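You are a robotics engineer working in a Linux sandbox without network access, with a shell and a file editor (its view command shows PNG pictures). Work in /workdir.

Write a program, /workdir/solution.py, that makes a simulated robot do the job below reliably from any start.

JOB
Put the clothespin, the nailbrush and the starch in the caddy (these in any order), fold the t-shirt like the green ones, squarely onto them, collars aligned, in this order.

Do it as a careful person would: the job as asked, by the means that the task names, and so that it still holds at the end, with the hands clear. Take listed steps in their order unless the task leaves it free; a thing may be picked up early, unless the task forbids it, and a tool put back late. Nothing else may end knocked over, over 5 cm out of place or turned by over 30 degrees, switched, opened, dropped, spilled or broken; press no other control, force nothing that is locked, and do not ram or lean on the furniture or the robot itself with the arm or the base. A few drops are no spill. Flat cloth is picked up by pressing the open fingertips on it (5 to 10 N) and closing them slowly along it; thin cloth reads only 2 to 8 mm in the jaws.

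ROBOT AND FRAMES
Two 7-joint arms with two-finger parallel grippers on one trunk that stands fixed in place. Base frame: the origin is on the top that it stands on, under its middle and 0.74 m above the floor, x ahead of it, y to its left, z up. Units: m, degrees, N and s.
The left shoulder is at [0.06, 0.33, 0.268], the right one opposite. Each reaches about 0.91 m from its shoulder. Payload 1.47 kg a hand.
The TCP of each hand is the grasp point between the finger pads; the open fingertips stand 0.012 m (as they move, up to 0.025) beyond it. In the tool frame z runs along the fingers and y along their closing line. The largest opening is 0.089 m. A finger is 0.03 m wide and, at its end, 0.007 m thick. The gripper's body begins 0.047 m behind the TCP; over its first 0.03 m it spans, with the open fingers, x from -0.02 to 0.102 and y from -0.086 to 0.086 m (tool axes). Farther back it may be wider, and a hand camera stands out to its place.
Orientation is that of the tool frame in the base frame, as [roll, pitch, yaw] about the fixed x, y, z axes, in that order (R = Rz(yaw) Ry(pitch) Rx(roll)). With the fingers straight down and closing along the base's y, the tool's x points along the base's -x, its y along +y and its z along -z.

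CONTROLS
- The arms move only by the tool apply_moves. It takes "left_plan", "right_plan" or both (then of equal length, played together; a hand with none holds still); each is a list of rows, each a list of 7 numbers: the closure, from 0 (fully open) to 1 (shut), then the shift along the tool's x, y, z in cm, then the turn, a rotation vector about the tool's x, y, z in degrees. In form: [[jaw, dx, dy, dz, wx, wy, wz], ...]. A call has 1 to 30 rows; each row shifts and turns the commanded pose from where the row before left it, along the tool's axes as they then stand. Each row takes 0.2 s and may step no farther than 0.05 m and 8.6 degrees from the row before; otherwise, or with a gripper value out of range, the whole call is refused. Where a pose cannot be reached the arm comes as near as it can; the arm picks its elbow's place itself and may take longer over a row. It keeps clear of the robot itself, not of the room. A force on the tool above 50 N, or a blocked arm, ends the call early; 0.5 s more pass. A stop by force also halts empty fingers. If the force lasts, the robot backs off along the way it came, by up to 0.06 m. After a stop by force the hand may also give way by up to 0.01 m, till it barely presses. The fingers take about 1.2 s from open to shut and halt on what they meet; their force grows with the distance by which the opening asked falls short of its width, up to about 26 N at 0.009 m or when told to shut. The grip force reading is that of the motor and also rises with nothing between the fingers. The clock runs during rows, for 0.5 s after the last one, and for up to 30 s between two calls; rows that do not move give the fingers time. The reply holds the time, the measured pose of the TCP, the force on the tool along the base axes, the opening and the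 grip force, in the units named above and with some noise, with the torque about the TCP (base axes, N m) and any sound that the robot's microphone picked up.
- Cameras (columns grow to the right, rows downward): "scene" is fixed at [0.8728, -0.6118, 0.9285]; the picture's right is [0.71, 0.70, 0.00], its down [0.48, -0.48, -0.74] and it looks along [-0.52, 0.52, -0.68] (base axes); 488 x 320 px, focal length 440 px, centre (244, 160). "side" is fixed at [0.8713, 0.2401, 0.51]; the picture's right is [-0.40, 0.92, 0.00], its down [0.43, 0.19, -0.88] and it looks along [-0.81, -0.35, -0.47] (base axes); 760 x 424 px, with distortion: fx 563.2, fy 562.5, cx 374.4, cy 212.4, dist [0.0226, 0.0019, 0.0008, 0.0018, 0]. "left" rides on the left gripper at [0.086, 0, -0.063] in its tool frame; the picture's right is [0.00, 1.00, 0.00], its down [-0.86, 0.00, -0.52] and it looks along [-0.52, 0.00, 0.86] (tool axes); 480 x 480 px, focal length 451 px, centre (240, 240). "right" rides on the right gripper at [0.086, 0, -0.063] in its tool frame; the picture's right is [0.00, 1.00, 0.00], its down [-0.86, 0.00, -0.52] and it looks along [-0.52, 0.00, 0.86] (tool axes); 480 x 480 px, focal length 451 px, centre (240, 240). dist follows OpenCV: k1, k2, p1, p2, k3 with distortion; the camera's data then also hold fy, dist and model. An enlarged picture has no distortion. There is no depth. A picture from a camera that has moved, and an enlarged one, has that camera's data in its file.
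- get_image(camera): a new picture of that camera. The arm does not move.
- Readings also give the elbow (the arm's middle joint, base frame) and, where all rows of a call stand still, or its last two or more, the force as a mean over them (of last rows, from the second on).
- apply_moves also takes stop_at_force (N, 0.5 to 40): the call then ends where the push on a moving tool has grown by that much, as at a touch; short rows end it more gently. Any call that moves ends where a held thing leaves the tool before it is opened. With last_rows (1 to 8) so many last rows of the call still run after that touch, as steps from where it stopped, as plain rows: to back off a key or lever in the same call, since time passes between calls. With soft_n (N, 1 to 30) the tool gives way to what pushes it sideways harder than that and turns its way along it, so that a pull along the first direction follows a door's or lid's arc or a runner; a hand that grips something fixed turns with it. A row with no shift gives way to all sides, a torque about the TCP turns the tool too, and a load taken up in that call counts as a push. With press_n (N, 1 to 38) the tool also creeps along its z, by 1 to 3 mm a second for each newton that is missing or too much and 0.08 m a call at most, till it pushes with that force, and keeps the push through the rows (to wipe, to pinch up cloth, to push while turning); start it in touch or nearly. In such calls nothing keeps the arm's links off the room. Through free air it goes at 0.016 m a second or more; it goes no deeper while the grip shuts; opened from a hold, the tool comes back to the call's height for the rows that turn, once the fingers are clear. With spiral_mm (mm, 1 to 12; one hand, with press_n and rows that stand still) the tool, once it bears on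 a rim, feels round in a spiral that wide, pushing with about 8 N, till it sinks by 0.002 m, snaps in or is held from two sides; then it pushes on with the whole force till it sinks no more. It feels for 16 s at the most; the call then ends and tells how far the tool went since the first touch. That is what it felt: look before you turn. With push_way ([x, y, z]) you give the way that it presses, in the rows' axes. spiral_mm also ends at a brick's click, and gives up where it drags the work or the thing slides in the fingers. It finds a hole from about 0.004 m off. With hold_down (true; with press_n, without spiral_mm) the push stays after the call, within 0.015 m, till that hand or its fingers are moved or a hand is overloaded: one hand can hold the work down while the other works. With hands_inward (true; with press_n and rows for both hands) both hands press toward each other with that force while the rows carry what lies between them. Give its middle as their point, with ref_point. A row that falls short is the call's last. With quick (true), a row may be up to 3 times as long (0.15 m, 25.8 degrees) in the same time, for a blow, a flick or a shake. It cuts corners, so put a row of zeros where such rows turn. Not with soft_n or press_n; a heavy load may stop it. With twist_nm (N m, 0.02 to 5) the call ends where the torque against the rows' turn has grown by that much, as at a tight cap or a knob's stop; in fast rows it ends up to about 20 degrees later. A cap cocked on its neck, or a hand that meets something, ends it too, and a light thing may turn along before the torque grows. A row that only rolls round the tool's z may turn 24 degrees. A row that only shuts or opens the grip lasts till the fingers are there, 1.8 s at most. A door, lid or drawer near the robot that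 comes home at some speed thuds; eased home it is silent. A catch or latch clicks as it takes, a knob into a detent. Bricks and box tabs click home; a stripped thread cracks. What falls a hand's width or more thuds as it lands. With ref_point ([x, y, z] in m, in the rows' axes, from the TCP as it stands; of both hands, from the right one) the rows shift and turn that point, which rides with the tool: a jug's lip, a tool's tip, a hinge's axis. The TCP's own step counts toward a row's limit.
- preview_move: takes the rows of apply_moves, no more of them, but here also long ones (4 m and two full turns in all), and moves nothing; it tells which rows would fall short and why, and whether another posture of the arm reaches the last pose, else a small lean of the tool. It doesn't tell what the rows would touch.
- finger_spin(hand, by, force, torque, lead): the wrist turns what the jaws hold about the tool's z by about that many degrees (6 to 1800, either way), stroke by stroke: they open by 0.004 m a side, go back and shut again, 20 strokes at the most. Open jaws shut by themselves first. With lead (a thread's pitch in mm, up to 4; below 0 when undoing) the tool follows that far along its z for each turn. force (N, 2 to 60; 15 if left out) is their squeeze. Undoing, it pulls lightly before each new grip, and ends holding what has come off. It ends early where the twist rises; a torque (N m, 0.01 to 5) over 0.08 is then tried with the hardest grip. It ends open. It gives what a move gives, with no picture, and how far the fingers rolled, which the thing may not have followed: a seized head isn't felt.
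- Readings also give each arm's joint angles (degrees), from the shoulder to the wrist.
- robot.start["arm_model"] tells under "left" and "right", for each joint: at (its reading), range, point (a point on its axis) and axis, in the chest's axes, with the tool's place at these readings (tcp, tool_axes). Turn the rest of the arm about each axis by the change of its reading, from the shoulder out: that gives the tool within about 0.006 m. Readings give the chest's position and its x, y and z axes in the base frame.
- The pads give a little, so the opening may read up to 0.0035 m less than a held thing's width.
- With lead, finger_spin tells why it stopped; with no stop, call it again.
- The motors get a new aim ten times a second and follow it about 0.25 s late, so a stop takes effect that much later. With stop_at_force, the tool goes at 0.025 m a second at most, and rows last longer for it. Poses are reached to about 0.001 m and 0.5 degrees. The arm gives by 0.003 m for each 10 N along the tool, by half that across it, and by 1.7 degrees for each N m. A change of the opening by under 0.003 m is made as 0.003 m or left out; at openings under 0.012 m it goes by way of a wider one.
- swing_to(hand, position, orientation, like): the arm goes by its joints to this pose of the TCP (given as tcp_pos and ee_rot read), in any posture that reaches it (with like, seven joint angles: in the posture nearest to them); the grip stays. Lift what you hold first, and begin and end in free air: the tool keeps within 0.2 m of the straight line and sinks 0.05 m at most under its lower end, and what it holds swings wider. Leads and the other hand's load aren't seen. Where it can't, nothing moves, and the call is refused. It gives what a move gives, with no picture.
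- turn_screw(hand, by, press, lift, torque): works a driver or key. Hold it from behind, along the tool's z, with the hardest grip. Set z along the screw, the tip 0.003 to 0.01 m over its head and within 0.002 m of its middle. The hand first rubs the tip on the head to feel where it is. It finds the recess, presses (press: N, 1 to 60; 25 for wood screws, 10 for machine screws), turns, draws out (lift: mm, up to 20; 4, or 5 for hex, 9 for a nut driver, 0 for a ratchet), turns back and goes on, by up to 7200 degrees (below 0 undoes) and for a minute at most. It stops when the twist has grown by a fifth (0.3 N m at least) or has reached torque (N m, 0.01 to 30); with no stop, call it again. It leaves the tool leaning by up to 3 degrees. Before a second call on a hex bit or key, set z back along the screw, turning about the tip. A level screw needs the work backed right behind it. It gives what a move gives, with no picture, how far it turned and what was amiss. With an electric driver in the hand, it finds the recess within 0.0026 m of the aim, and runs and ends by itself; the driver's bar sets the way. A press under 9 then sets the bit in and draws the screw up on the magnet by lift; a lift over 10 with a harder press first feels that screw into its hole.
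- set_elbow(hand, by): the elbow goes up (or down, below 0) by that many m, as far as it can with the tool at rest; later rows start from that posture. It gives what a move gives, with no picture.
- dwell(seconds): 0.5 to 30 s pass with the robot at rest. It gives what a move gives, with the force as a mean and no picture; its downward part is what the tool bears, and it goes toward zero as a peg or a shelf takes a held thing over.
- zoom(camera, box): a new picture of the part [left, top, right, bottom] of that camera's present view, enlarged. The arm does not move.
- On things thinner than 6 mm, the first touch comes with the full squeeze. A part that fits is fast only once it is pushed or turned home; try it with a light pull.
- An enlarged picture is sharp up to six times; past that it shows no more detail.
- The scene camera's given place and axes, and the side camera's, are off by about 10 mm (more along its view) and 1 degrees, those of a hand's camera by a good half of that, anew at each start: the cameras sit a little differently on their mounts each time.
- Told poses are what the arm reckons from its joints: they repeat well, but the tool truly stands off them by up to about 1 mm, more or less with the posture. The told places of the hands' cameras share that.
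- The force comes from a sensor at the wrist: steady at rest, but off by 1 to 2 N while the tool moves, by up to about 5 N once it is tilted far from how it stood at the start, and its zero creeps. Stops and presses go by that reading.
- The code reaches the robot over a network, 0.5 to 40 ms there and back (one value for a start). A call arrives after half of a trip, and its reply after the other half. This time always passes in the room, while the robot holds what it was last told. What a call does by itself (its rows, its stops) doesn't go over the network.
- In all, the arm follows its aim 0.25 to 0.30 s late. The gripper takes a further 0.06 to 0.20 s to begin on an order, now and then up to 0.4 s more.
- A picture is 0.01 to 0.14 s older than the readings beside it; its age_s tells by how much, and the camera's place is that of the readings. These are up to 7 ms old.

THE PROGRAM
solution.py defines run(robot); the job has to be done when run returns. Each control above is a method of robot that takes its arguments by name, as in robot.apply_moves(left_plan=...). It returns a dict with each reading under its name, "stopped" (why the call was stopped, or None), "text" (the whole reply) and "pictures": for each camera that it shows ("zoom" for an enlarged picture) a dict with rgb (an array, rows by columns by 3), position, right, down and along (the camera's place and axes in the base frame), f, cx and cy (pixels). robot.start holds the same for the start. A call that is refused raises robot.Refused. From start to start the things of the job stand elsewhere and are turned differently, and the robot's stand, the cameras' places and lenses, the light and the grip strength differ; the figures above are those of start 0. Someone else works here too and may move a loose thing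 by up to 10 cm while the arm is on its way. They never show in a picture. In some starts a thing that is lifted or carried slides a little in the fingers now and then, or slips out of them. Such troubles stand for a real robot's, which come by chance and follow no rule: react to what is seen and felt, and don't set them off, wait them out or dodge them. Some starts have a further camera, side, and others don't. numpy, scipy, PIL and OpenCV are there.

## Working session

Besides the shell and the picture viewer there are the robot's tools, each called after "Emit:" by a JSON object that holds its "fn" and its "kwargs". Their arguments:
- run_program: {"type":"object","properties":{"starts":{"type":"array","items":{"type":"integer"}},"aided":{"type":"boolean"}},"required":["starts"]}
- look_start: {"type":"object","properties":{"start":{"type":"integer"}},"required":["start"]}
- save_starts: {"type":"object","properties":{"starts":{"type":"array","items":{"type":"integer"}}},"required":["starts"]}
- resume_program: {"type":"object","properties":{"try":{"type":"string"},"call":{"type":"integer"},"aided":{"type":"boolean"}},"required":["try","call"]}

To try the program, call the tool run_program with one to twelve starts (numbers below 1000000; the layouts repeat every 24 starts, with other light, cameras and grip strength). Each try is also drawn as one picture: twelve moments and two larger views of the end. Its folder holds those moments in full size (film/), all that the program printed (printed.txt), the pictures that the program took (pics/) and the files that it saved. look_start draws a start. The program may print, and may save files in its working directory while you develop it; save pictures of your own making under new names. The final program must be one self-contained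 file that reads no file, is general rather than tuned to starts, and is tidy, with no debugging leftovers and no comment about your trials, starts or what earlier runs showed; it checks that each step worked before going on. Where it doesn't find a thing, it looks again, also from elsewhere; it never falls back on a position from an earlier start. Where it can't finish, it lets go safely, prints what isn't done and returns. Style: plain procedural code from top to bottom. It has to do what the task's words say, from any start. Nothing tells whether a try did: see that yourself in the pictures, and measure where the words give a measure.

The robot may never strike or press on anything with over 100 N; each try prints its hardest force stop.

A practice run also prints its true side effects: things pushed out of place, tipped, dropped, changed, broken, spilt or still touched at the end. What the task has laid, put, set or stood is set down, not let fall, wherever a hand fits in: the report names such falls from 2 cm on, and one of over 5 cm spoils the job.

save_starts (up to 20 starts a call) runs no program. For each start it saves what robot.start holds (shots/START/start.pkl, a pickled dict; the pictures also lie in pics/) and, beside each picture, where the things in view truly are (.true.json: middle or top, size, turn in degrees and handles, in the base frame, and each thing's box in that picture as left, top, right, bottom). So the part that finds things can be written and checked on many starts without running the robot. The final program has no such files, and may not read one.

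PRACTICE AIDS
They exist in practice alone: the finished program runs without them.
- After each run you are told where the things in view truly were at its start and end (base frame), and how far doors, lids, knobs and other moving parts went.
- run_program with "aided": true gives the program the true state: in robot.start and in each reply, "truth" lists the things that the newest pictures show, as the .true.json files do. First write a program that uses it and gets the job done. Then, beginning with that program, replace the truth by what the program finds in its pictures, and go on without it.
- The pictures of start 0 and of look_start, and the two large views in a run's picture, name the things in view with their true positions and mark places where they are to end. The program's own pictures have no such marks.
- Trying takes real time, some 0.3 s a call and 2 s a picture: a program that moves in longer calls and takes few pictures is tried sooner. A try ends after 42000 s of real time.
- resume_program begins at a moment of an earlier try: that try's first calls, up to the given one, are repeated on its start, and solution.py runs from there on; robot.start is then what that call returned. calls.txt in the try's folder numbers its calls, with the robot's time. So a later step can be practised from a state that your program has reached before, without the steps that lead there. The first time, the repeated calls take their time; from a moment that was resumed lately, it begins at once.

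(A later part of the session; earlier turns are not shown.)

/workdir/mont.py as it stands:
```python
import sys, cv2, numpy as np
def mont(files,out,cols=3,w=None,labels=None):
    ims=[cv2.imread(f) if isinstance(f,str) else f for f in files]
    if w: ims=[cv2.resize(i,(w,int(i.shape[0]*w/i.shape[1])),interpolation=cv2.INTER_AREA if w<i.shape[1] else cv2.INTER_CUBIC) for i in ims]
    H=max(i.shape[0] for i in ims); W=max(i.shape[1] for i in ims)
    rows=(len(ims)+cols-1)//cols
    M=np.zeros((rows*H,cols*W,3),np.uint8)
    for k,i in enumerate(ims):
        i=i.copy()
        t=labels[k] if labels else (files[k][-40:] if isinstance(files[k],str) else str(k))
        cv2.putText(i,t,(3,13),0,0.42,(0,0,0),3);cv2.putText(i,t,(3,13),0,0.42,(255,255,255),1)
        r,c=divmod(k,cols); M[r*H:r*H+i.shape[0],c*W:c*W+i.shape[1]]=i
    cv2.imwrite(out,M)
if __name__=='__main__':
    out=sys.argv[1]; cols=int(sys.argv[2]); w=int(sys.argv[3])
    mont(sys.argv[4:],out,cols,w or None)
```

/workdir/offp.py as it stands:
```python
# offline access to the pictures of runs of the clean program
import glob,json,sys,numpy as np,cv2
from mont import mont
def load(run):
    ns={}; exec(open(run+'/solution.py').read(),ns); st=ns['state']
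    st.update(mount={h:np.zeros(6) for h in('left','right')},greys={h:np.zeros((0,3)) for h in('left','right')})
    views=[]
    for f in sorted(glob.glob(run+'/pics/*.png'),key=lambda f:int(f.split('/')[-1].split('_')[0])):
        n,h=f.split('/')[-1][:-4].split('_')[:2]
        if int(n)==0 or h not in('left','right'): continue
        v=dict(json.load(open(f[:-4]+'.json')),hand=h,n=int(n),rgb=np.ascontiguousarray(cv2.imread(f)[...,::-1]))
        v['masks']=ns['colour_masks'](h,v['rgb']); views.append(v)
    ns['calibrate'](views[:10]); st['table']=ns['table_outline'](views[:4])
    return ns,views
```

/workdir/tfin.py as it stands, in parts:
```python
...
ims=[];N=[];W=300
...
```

```bash
cd /workdir; python3 tfin.py 'keep/028_start8*' 2>&1 | tail -32; python3 - <<'EOF'
import glob,json,cv2,numpy as np
from mont import mont
run='keep/028_start886'; ims=[];N=[]
for f in sorted(glob.glob(run+'/pics/*right.png')):
    n=int(f.split('/')[-1].split('_')[0]); j=json.load(open(f[:-4]+'.json'))
    if n>25:
        im=cv2.imread(f)
        if j['position'][2]>.5: im=im[110:400,95:385]
        ims.append(cv2.resize(im,(290,290))); N.append(f"{n} z{j['position'][2]:.2f}")
mont(ims,'view/b.png',6,None,N)
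calls=[l.split() for l in open(run+'/calls.txt')]
print([(c[0],c[3][:5],round(float(c[1])-float(p[1]),1)) for p,c in zip(calls[60:112],calls[61:113])])
EOF
```

```text
875/252 dock edges 0.014 size [0.015 0.01 ] out 0.007 fill 0.88 None
875/274 home edges 0.008 size [0.016 0.009] out 0.008 fill 0.88 None
876/272 dock edges 0.006 size [0.006 0.001] out 0.004 fill 0.89 None
876/294 home edges 0.003 size [0.006 0.001] out 0.005 fill 0.90 None
877/200 dock edges 0.627 size [-0.018  0.079] out 0.083 fill 0.56 the t-shirt's front does not show on the pile
877/345 dock edges 0.010 size [0.013 0.002] out 0.007 fill 0.86 None
877/355 home edges 0.005 size [0.01  0.003] out 0.005 fill 0.87 None
878/255 dock edges 0.010 size [0.007 0.013] out 0.010 fill 0.86 None
878/277 home edges 0.005 size [0.003 0.01 ] out 0.006 fill 0.89 None
879/240 dock edges 0.013 size [0.014 0.006] out 0.005 fill 0.88 None
879/251 home edges 0.006 size [0.012 0.006] out 0.006 fill 0.89 None
880/244 dock edges 0.012 size [ 0.016 -0.001] out 0.003 fill 0.89 None
880/255 home edges 0.007 size [0.013 0.   ] out 0.005 fill 0.90 None
881/270 dock edges 0.012 size [0.01  0.009] out 0.010 fill 0.85 None
881/292 home edges 0.005 size [0.009 0.005] out 0.007 fill 0.88 None
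882/255 dock edges 0.006 size [ 0.007 -0.003] out 0.008 fill 0.87 None
882/277 home edges 0.003 size [ 0.005 -0.005] out 0.005 fill 0.89 None
884/288 dock edges 0.006 size [ 0.001 -0.002] out 0.008 fill 0.86 None
884/310 home edges 0.002 size [ 0.002 -0.003] out 0.008 fill 0.87 None
885/265 dock edges 0.016 size [0.011 0.001] out 0.017 fill 0.85 the t-shirt is not square
885/535 dock edges 0.020 size [0.009 0.023] out 0.016 fill 0.83 the t-shirt is not square
885/751 dock edges 0.486 size [-0.061  0.117] out 0.162 fill 0.67 the t-shirt's edges are off the pile's
885/900 dock edges 0.013 size [0.013 0.008] out 0.007 fill 0.88 None
885/910 home edges 0.006 size [0.012 0.008] out 0.006 fill 0.89 None
886/254 dock edges 0.011 size [0.016 0.011] out 0.010 fill 0.85 None
886/265 home edges 0.007 size [0.013 0.014] out 0.012 fill 0.85 None
[('62', 'get_i', 0.1), ('63', 'apply', 1.0), ('64', 'apply', 2.0), ('65', 'apply', 1.2), ('66', 'apply', 1.7), ('67', 'apply', 1.1), ('68', 'apply', 1.0), ('69', 'apply', 2.3), ('70', 'apply', 0.8), ('71', 'apply', 0.7), ('72', 'apply', 1.9), ('73', 'apply', 0.8), ('74', 'apply', 0.7), ('75', 'apply', 2.4), ('76', 'apply', 0.8), ('77', 'apply', 0.7), ('78', 'apply', 2.0), ('79', 'apply', 0.8), ('80', 'apply', 0.7), ('81', 'apply', 2.1), ('82', 'apply', 0.7), ('83', 'apply', 1.2), ('84', 'apply', 1.5), ('85', 'apply', 2.1), ('86', 'swing', 2.7), ('87', 'apply', 1.2), ('88', 'get_i', 0.1), ('89', 'swing', 2.8), ('90', 'apply', 1.3), ('91', 'apply', 1.0), ('92', 'apply', 1.3), ('93', 'apply', 1.3), ('94', 'apply', 2.9), ('95', 'apply', 1.9), ('96', 'swing', 1.8), ('97', 'apply', 1.3), ('98', 'get_i', 0.0), ('99', 'swing', 1.8), ('100', 'swing', 2.4), ('101', 'get_i', 0.0), ('102', 'swing', 2.6), ('103', 'swing', 2.6), ('104', 'apply', 2.1), ('105',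 'apply', 1.1), ('106', 'apply', 6.0), ('107', 'apply', 2.7), ('108', 'apply', 3.5), ('109', 'get_i', 0.0), ('110', 'apply', 1.0), ('111', 'swing', 1.5), ('112', 'apply', 2.1), ('113', 'apply', 1.1)]
```

View /workdir/view/b.png

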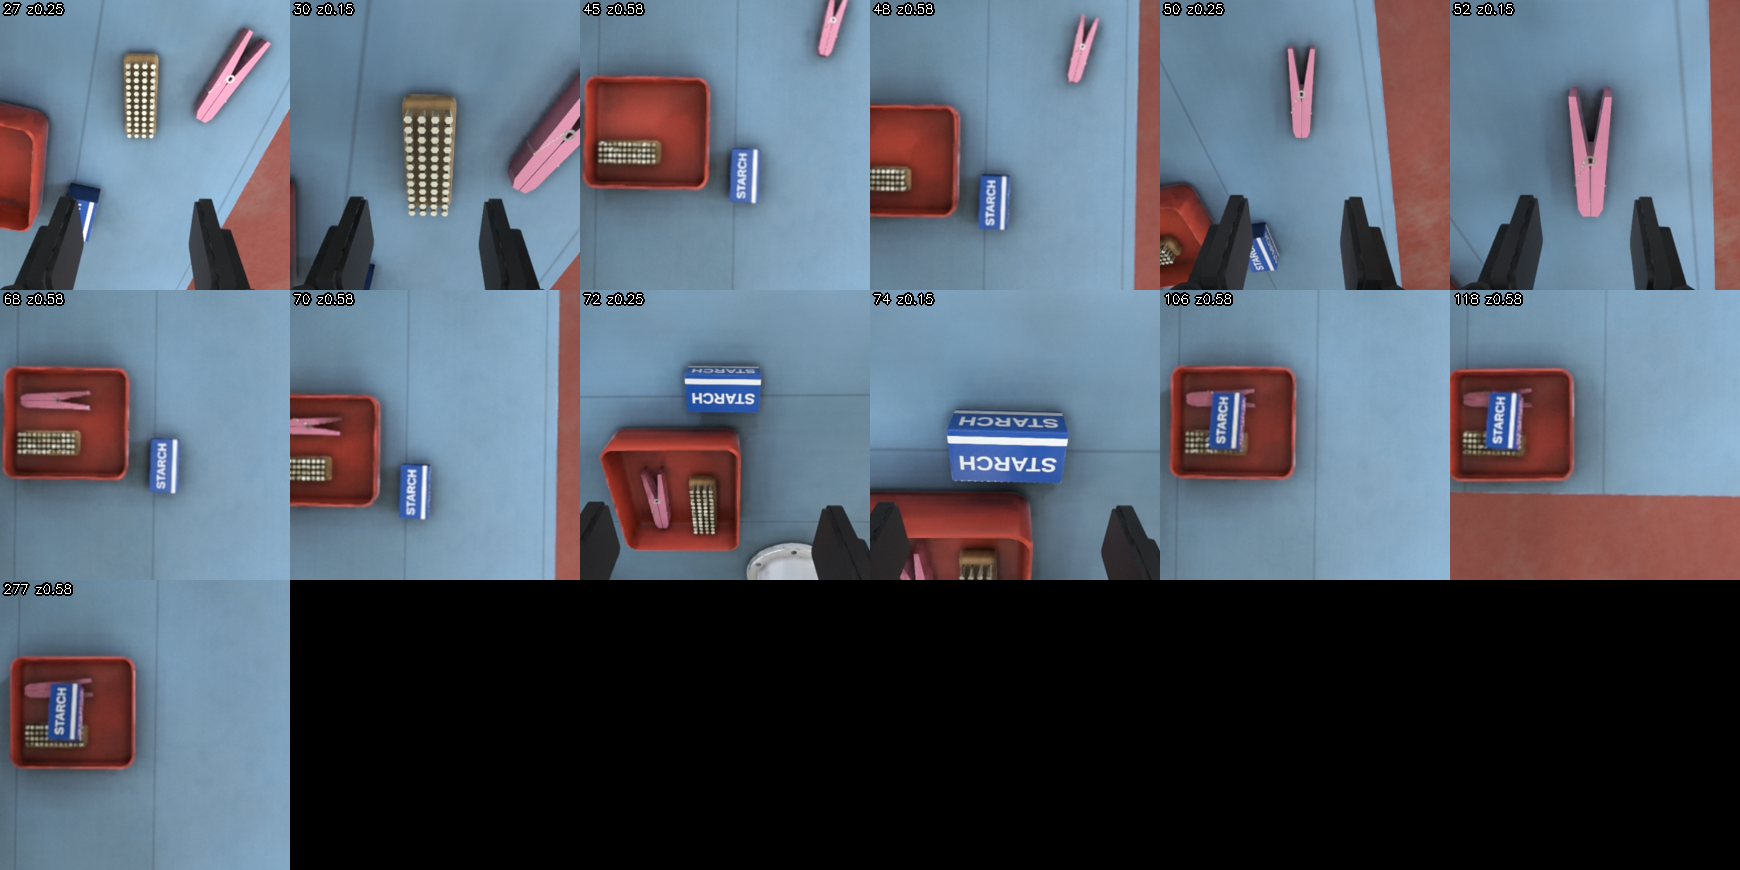

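View /workdir/runs/028_start886/film.png

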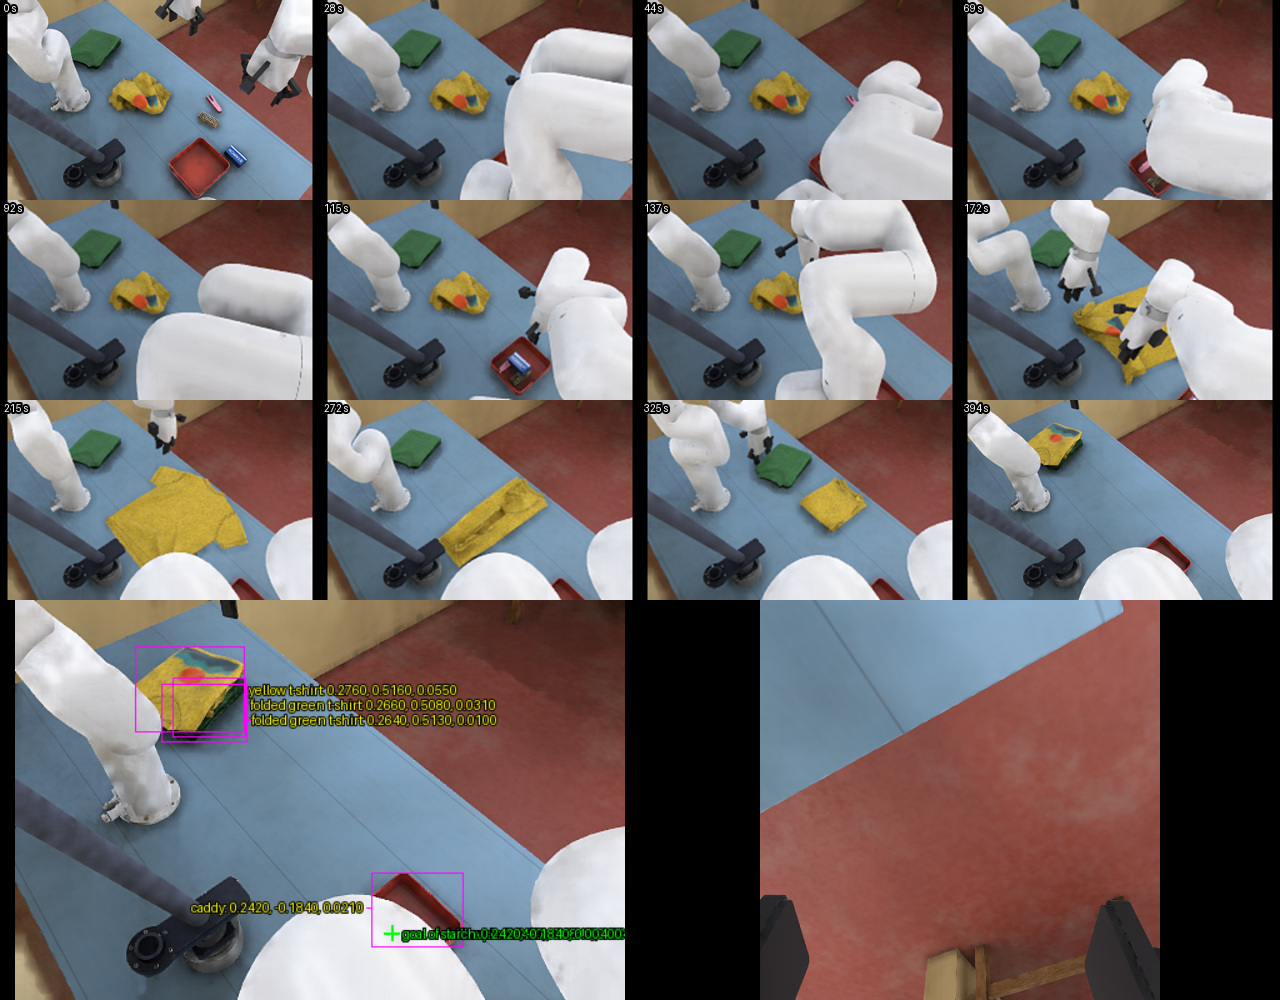

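View /workdir/view/a.png

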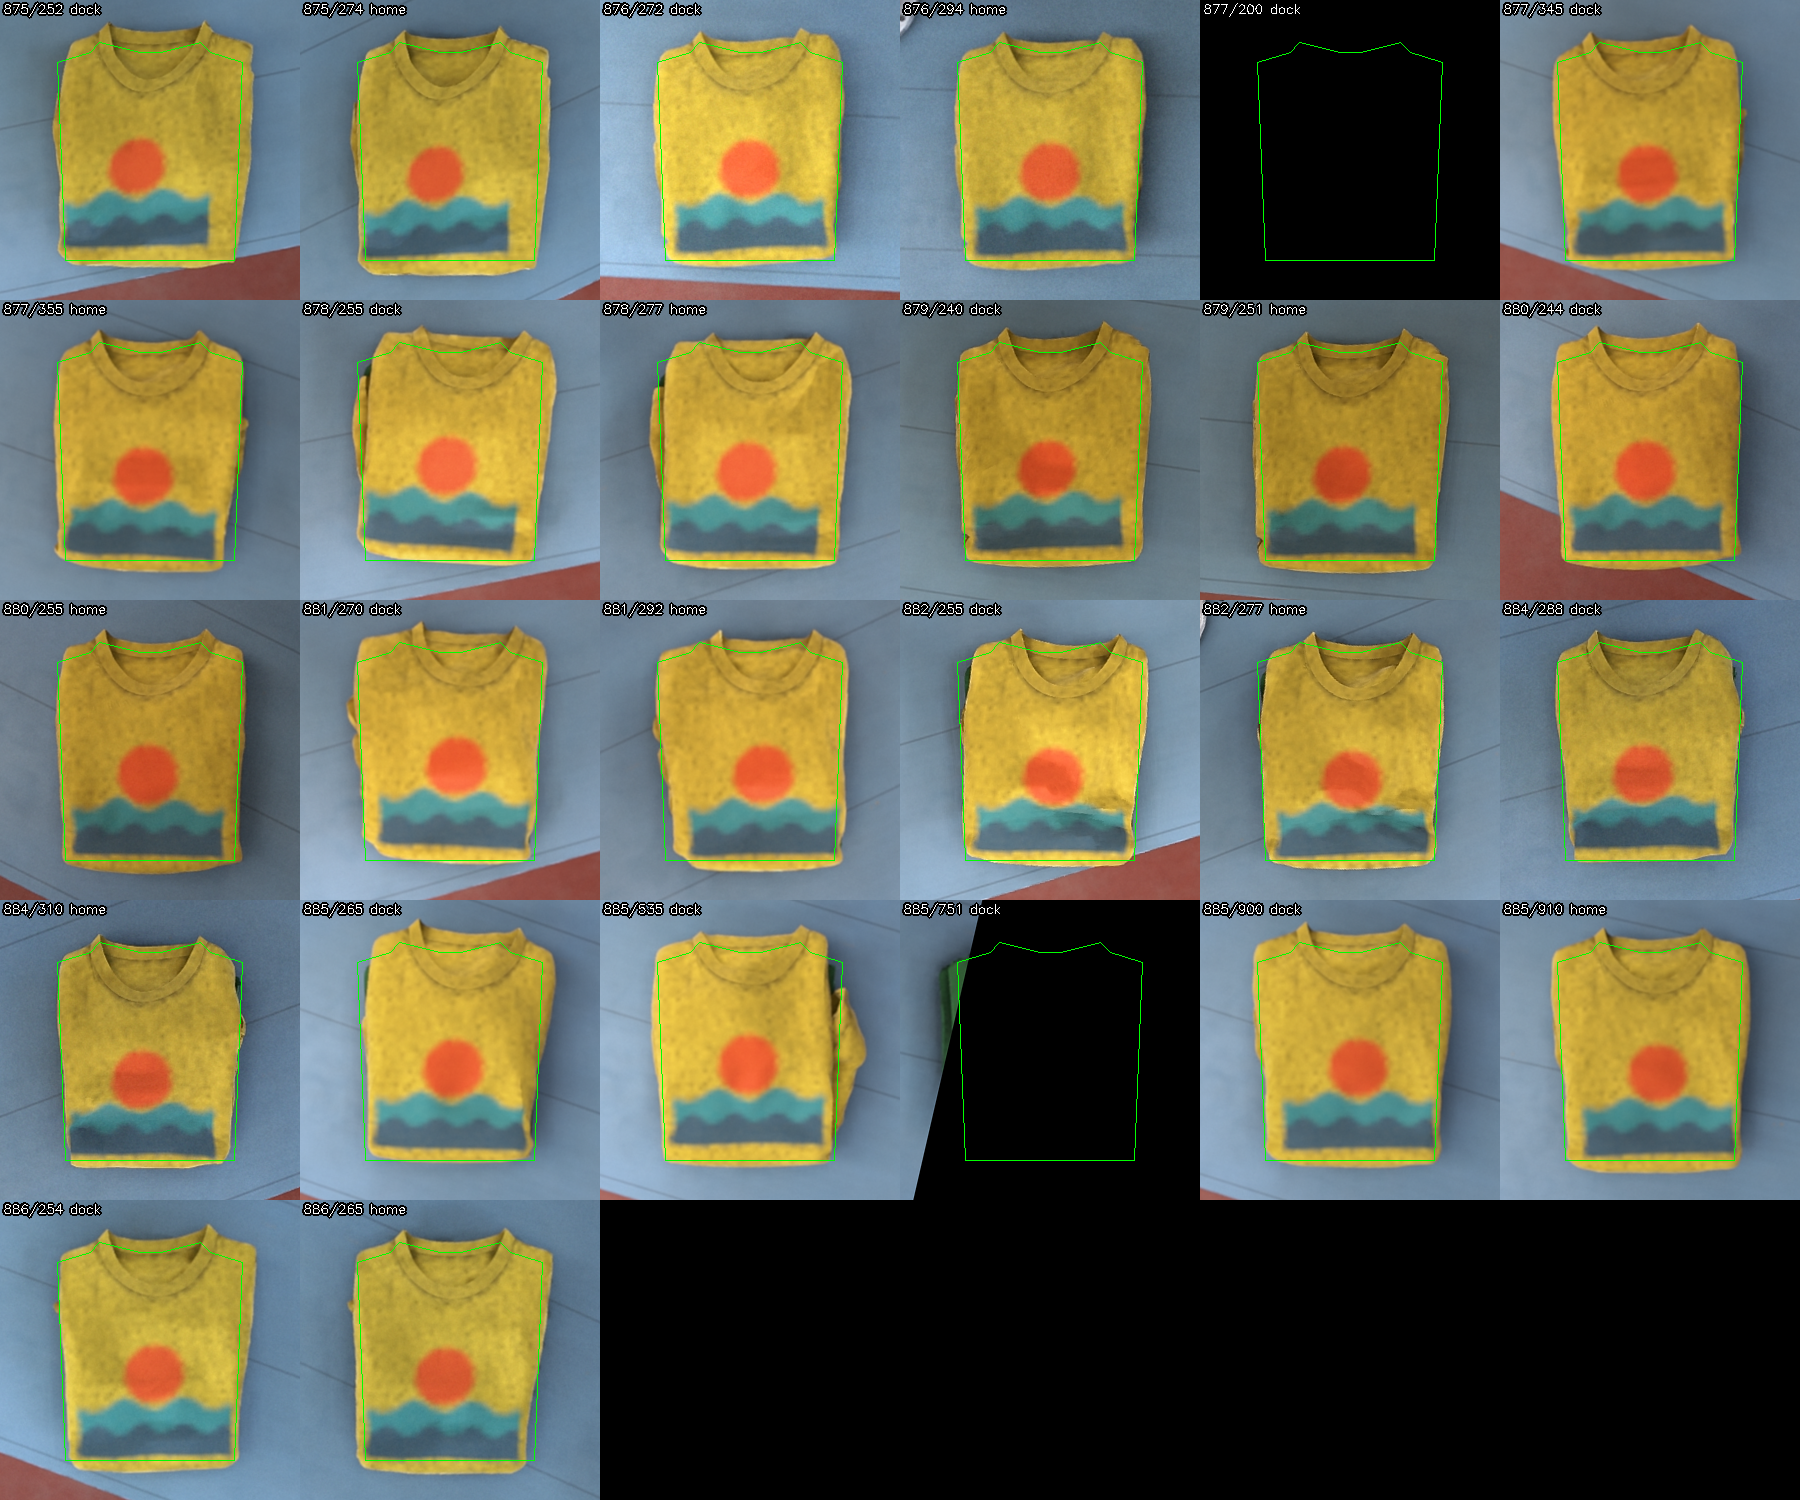

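```bash
cd /workdir && cmp solution.py final_028.py && echo same && wc -l solution.py && python3 -m py_compile solution.py && echo compiles && ls && ls -dt */ | head -20
```

```text
same
1465 solution.py
compiles
__pycache__
b.sh
build.sh
cal.py
crop.py
e17.py
e19.py
e21.py
e21b.py
e23.py
elb.pkl
final_022.py
final_025.py
final_028.py
keep
kin.py
layouts.pkl
layouts.py
lib0.py
lib1.py
lib2.py
m10.py
m13.py
m19.py
m21.py
m8.py
mock0.py
mock1.py
mont.py
off.py
offp.py
pics
places.pkl
pushes.npy
rect.py
runs
shots
show.py
solution.py
src
src_009
src_012
src_013
src_014
src_016
src_018
src_019
src_021
src_022
src_025
src_028
start0
strip.py
sub.py
t022.py
t19.py
t24.py
t25.py
t26.py
t27.py
t28.py
t29.py
t859.py
tab.py
tc3.py
tc4.py
tcuff.py
tcuff2.py
tcw.py
tdec.py
telb2.py
telb3.py
telb4.py
telbow.py
tends.py
tfalse.py
tfin.py
tfirst.py
tfirst2.py
tfold.py
them.py
them2.py
thm.py
titems.py
tmiss.py
tneck.py
tpair.py
tpfit.py
tplace.py
tpush.py
tpush2.py
tres.py
tseq.py
tseqs.py
tstage.py
tsweep.py
ttail.py
view
__pycache__/
keep/
runs/
src_028/
src/
src_025/
view/
src_022/
src_021/
src_019/
src_018/
src_016/
src_014/
src_012/
src_013/
src_009/
shots/
pics/
start0/
```

```bash
cd /workdir && ls -lt --time-style=full-iso runs | head -40; nproc; uptime
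```

```text
total 968
drwxr-xr-x 4 agent agent 4096 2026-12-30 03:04:18.586828997 +0000 028_start885
drwxr-xr-x 4 agent agent 4096 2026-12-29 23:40:07.155379195 +0000 028_start877
drwxr-xr-x 4 agent agent 4096 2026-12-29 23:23:25.231424190 +0000 028_start884
drwxr-xr-x 4 agent agent 4096 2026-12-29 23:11:33.635456147 +0000 028_start882
drwxr-xr-x 4 agent agent 4096 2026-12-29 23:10:45.731458298 +0000 028_start875
drwxr-xr-x 4 agent agent 4096 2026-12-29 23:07:26.571467242 +0000 028_start876
drwxr-xr-x 4 agent agent 4096 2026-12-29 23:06:14.531470478 +0000 028_start881
drwxr-xr-x 4 agent agent 4096 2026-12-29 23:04:58.695473883 +0000 028_start886
drwxr-xr-x 4 agent agent 4096 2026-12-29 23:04:32.859475044 +0000 028_start878
drwxr-xr-x 4 agent agent 4096 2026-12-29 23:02:05.403481666 +0000 028_start880
drwxr-xr-x 4 agent agent 4096 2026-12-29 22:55:51.999498435 +0000 028_start879
drwxr-xr-x 4 agent agent 4096 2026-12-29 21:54:06.095664863 +0000 028_start883
drwxr-xr-x 4 agent agent 4096 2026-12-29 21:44:34.875690516 +0000 027_start1113
drwxr-xr-x 4 agent agent 4096 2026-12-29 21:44:27.371690853 +0000 027_start1017
drwxr-xr-x 4 agent agent 4096 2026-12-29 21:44:25.487690937 +0000 027_start993
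drwxr-xr-x 4 agent agent 4096 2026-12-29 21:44:24.239690993 +0000 027_start969
drwxr-xr-x 4 agent agent 4096 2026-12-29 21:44:17.099691314 +0000 027_start945
drwxr-xr-x 4 agent agent 4096 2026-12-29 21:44:11.595691561 +0000 027_start897
drwxr-xr-x 4 agent agent 4096 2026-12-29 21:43:59.443692107 +0000 027_start1089
drwxr-xr-x 4 agent agent 4096 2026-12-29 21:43:56.547692237 +0000 027_start921
drwxr-xr-x 4 agent agent 4096 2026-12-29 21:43:55.551692282 +0000 027_start1041
drwxr-xr-x 4 agent agent 4096 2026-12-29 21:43:55.195692298 +0000 027_start873
drwxr-xr-x 4 agent agent 4096 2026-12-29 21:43:47.723692633 +0000 027_start1065
drwxr-xr-x 4 agent agent 4096 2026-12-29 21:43:41.411692917 +0000 027_start1137
drwxr-xr-x 4 agent agent 4096 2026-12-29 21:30:16.711729055 +0000 026_start873
drwxr-xr-x 4 agent agent 4096 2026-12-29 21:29:57.683729909 +0000 026_start921
drwxr-xr-x 4 agent agent 4096 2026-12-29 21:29:36.719730851 +0000 026_start993
drwxr-xr-x 4 agent agent 4096 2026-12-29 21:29:29.019731197 +0000 026_start897
drwxr-xr-x 4 agent agent 4096 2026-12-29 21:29:16.399731763 +0000 026_start945
drwxr-xr-x 4 agent agent 4096 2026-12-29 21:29:15.419731807 +0000 026_start969
drwxr-xr-x 4 agent agent 4096 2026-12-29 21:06:30.735793094 +0000 025_start870
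drwxr-xr-x 4 agent agent 4096 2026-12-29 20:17:21.211925554 +0000 025_start873
drwxr-xr-x 4 agent agent 4096 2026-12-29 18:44:19.588176218 +0000 025_start867
drwxr-xr-x 4 agent agent 4096 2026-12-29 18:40:16.116187152 +0000 025_start866
drwxr-xr-x 4 agent agent 4096 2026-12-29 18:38:52.656190900 +0000 025_start864
drwxr-xr-x 4 agent agent 4096 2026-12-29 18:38:52.160190923 +0000 025_start868
drwxr-xr-x 4 agent agent 4096 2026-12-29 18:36:46.320196574 +0000 025_start872
drwxr-xr-x 4 agent agent 4096 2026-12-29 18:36:04.080198471 +0000 025_start869
drwxr-xr-x 4 agent agent 4096 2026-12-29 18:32:59.444206763 +0000 025_start865
2
 03:07:50 up 11:52,  0 users,  load average: 0.32, 0.18, 0.05
```

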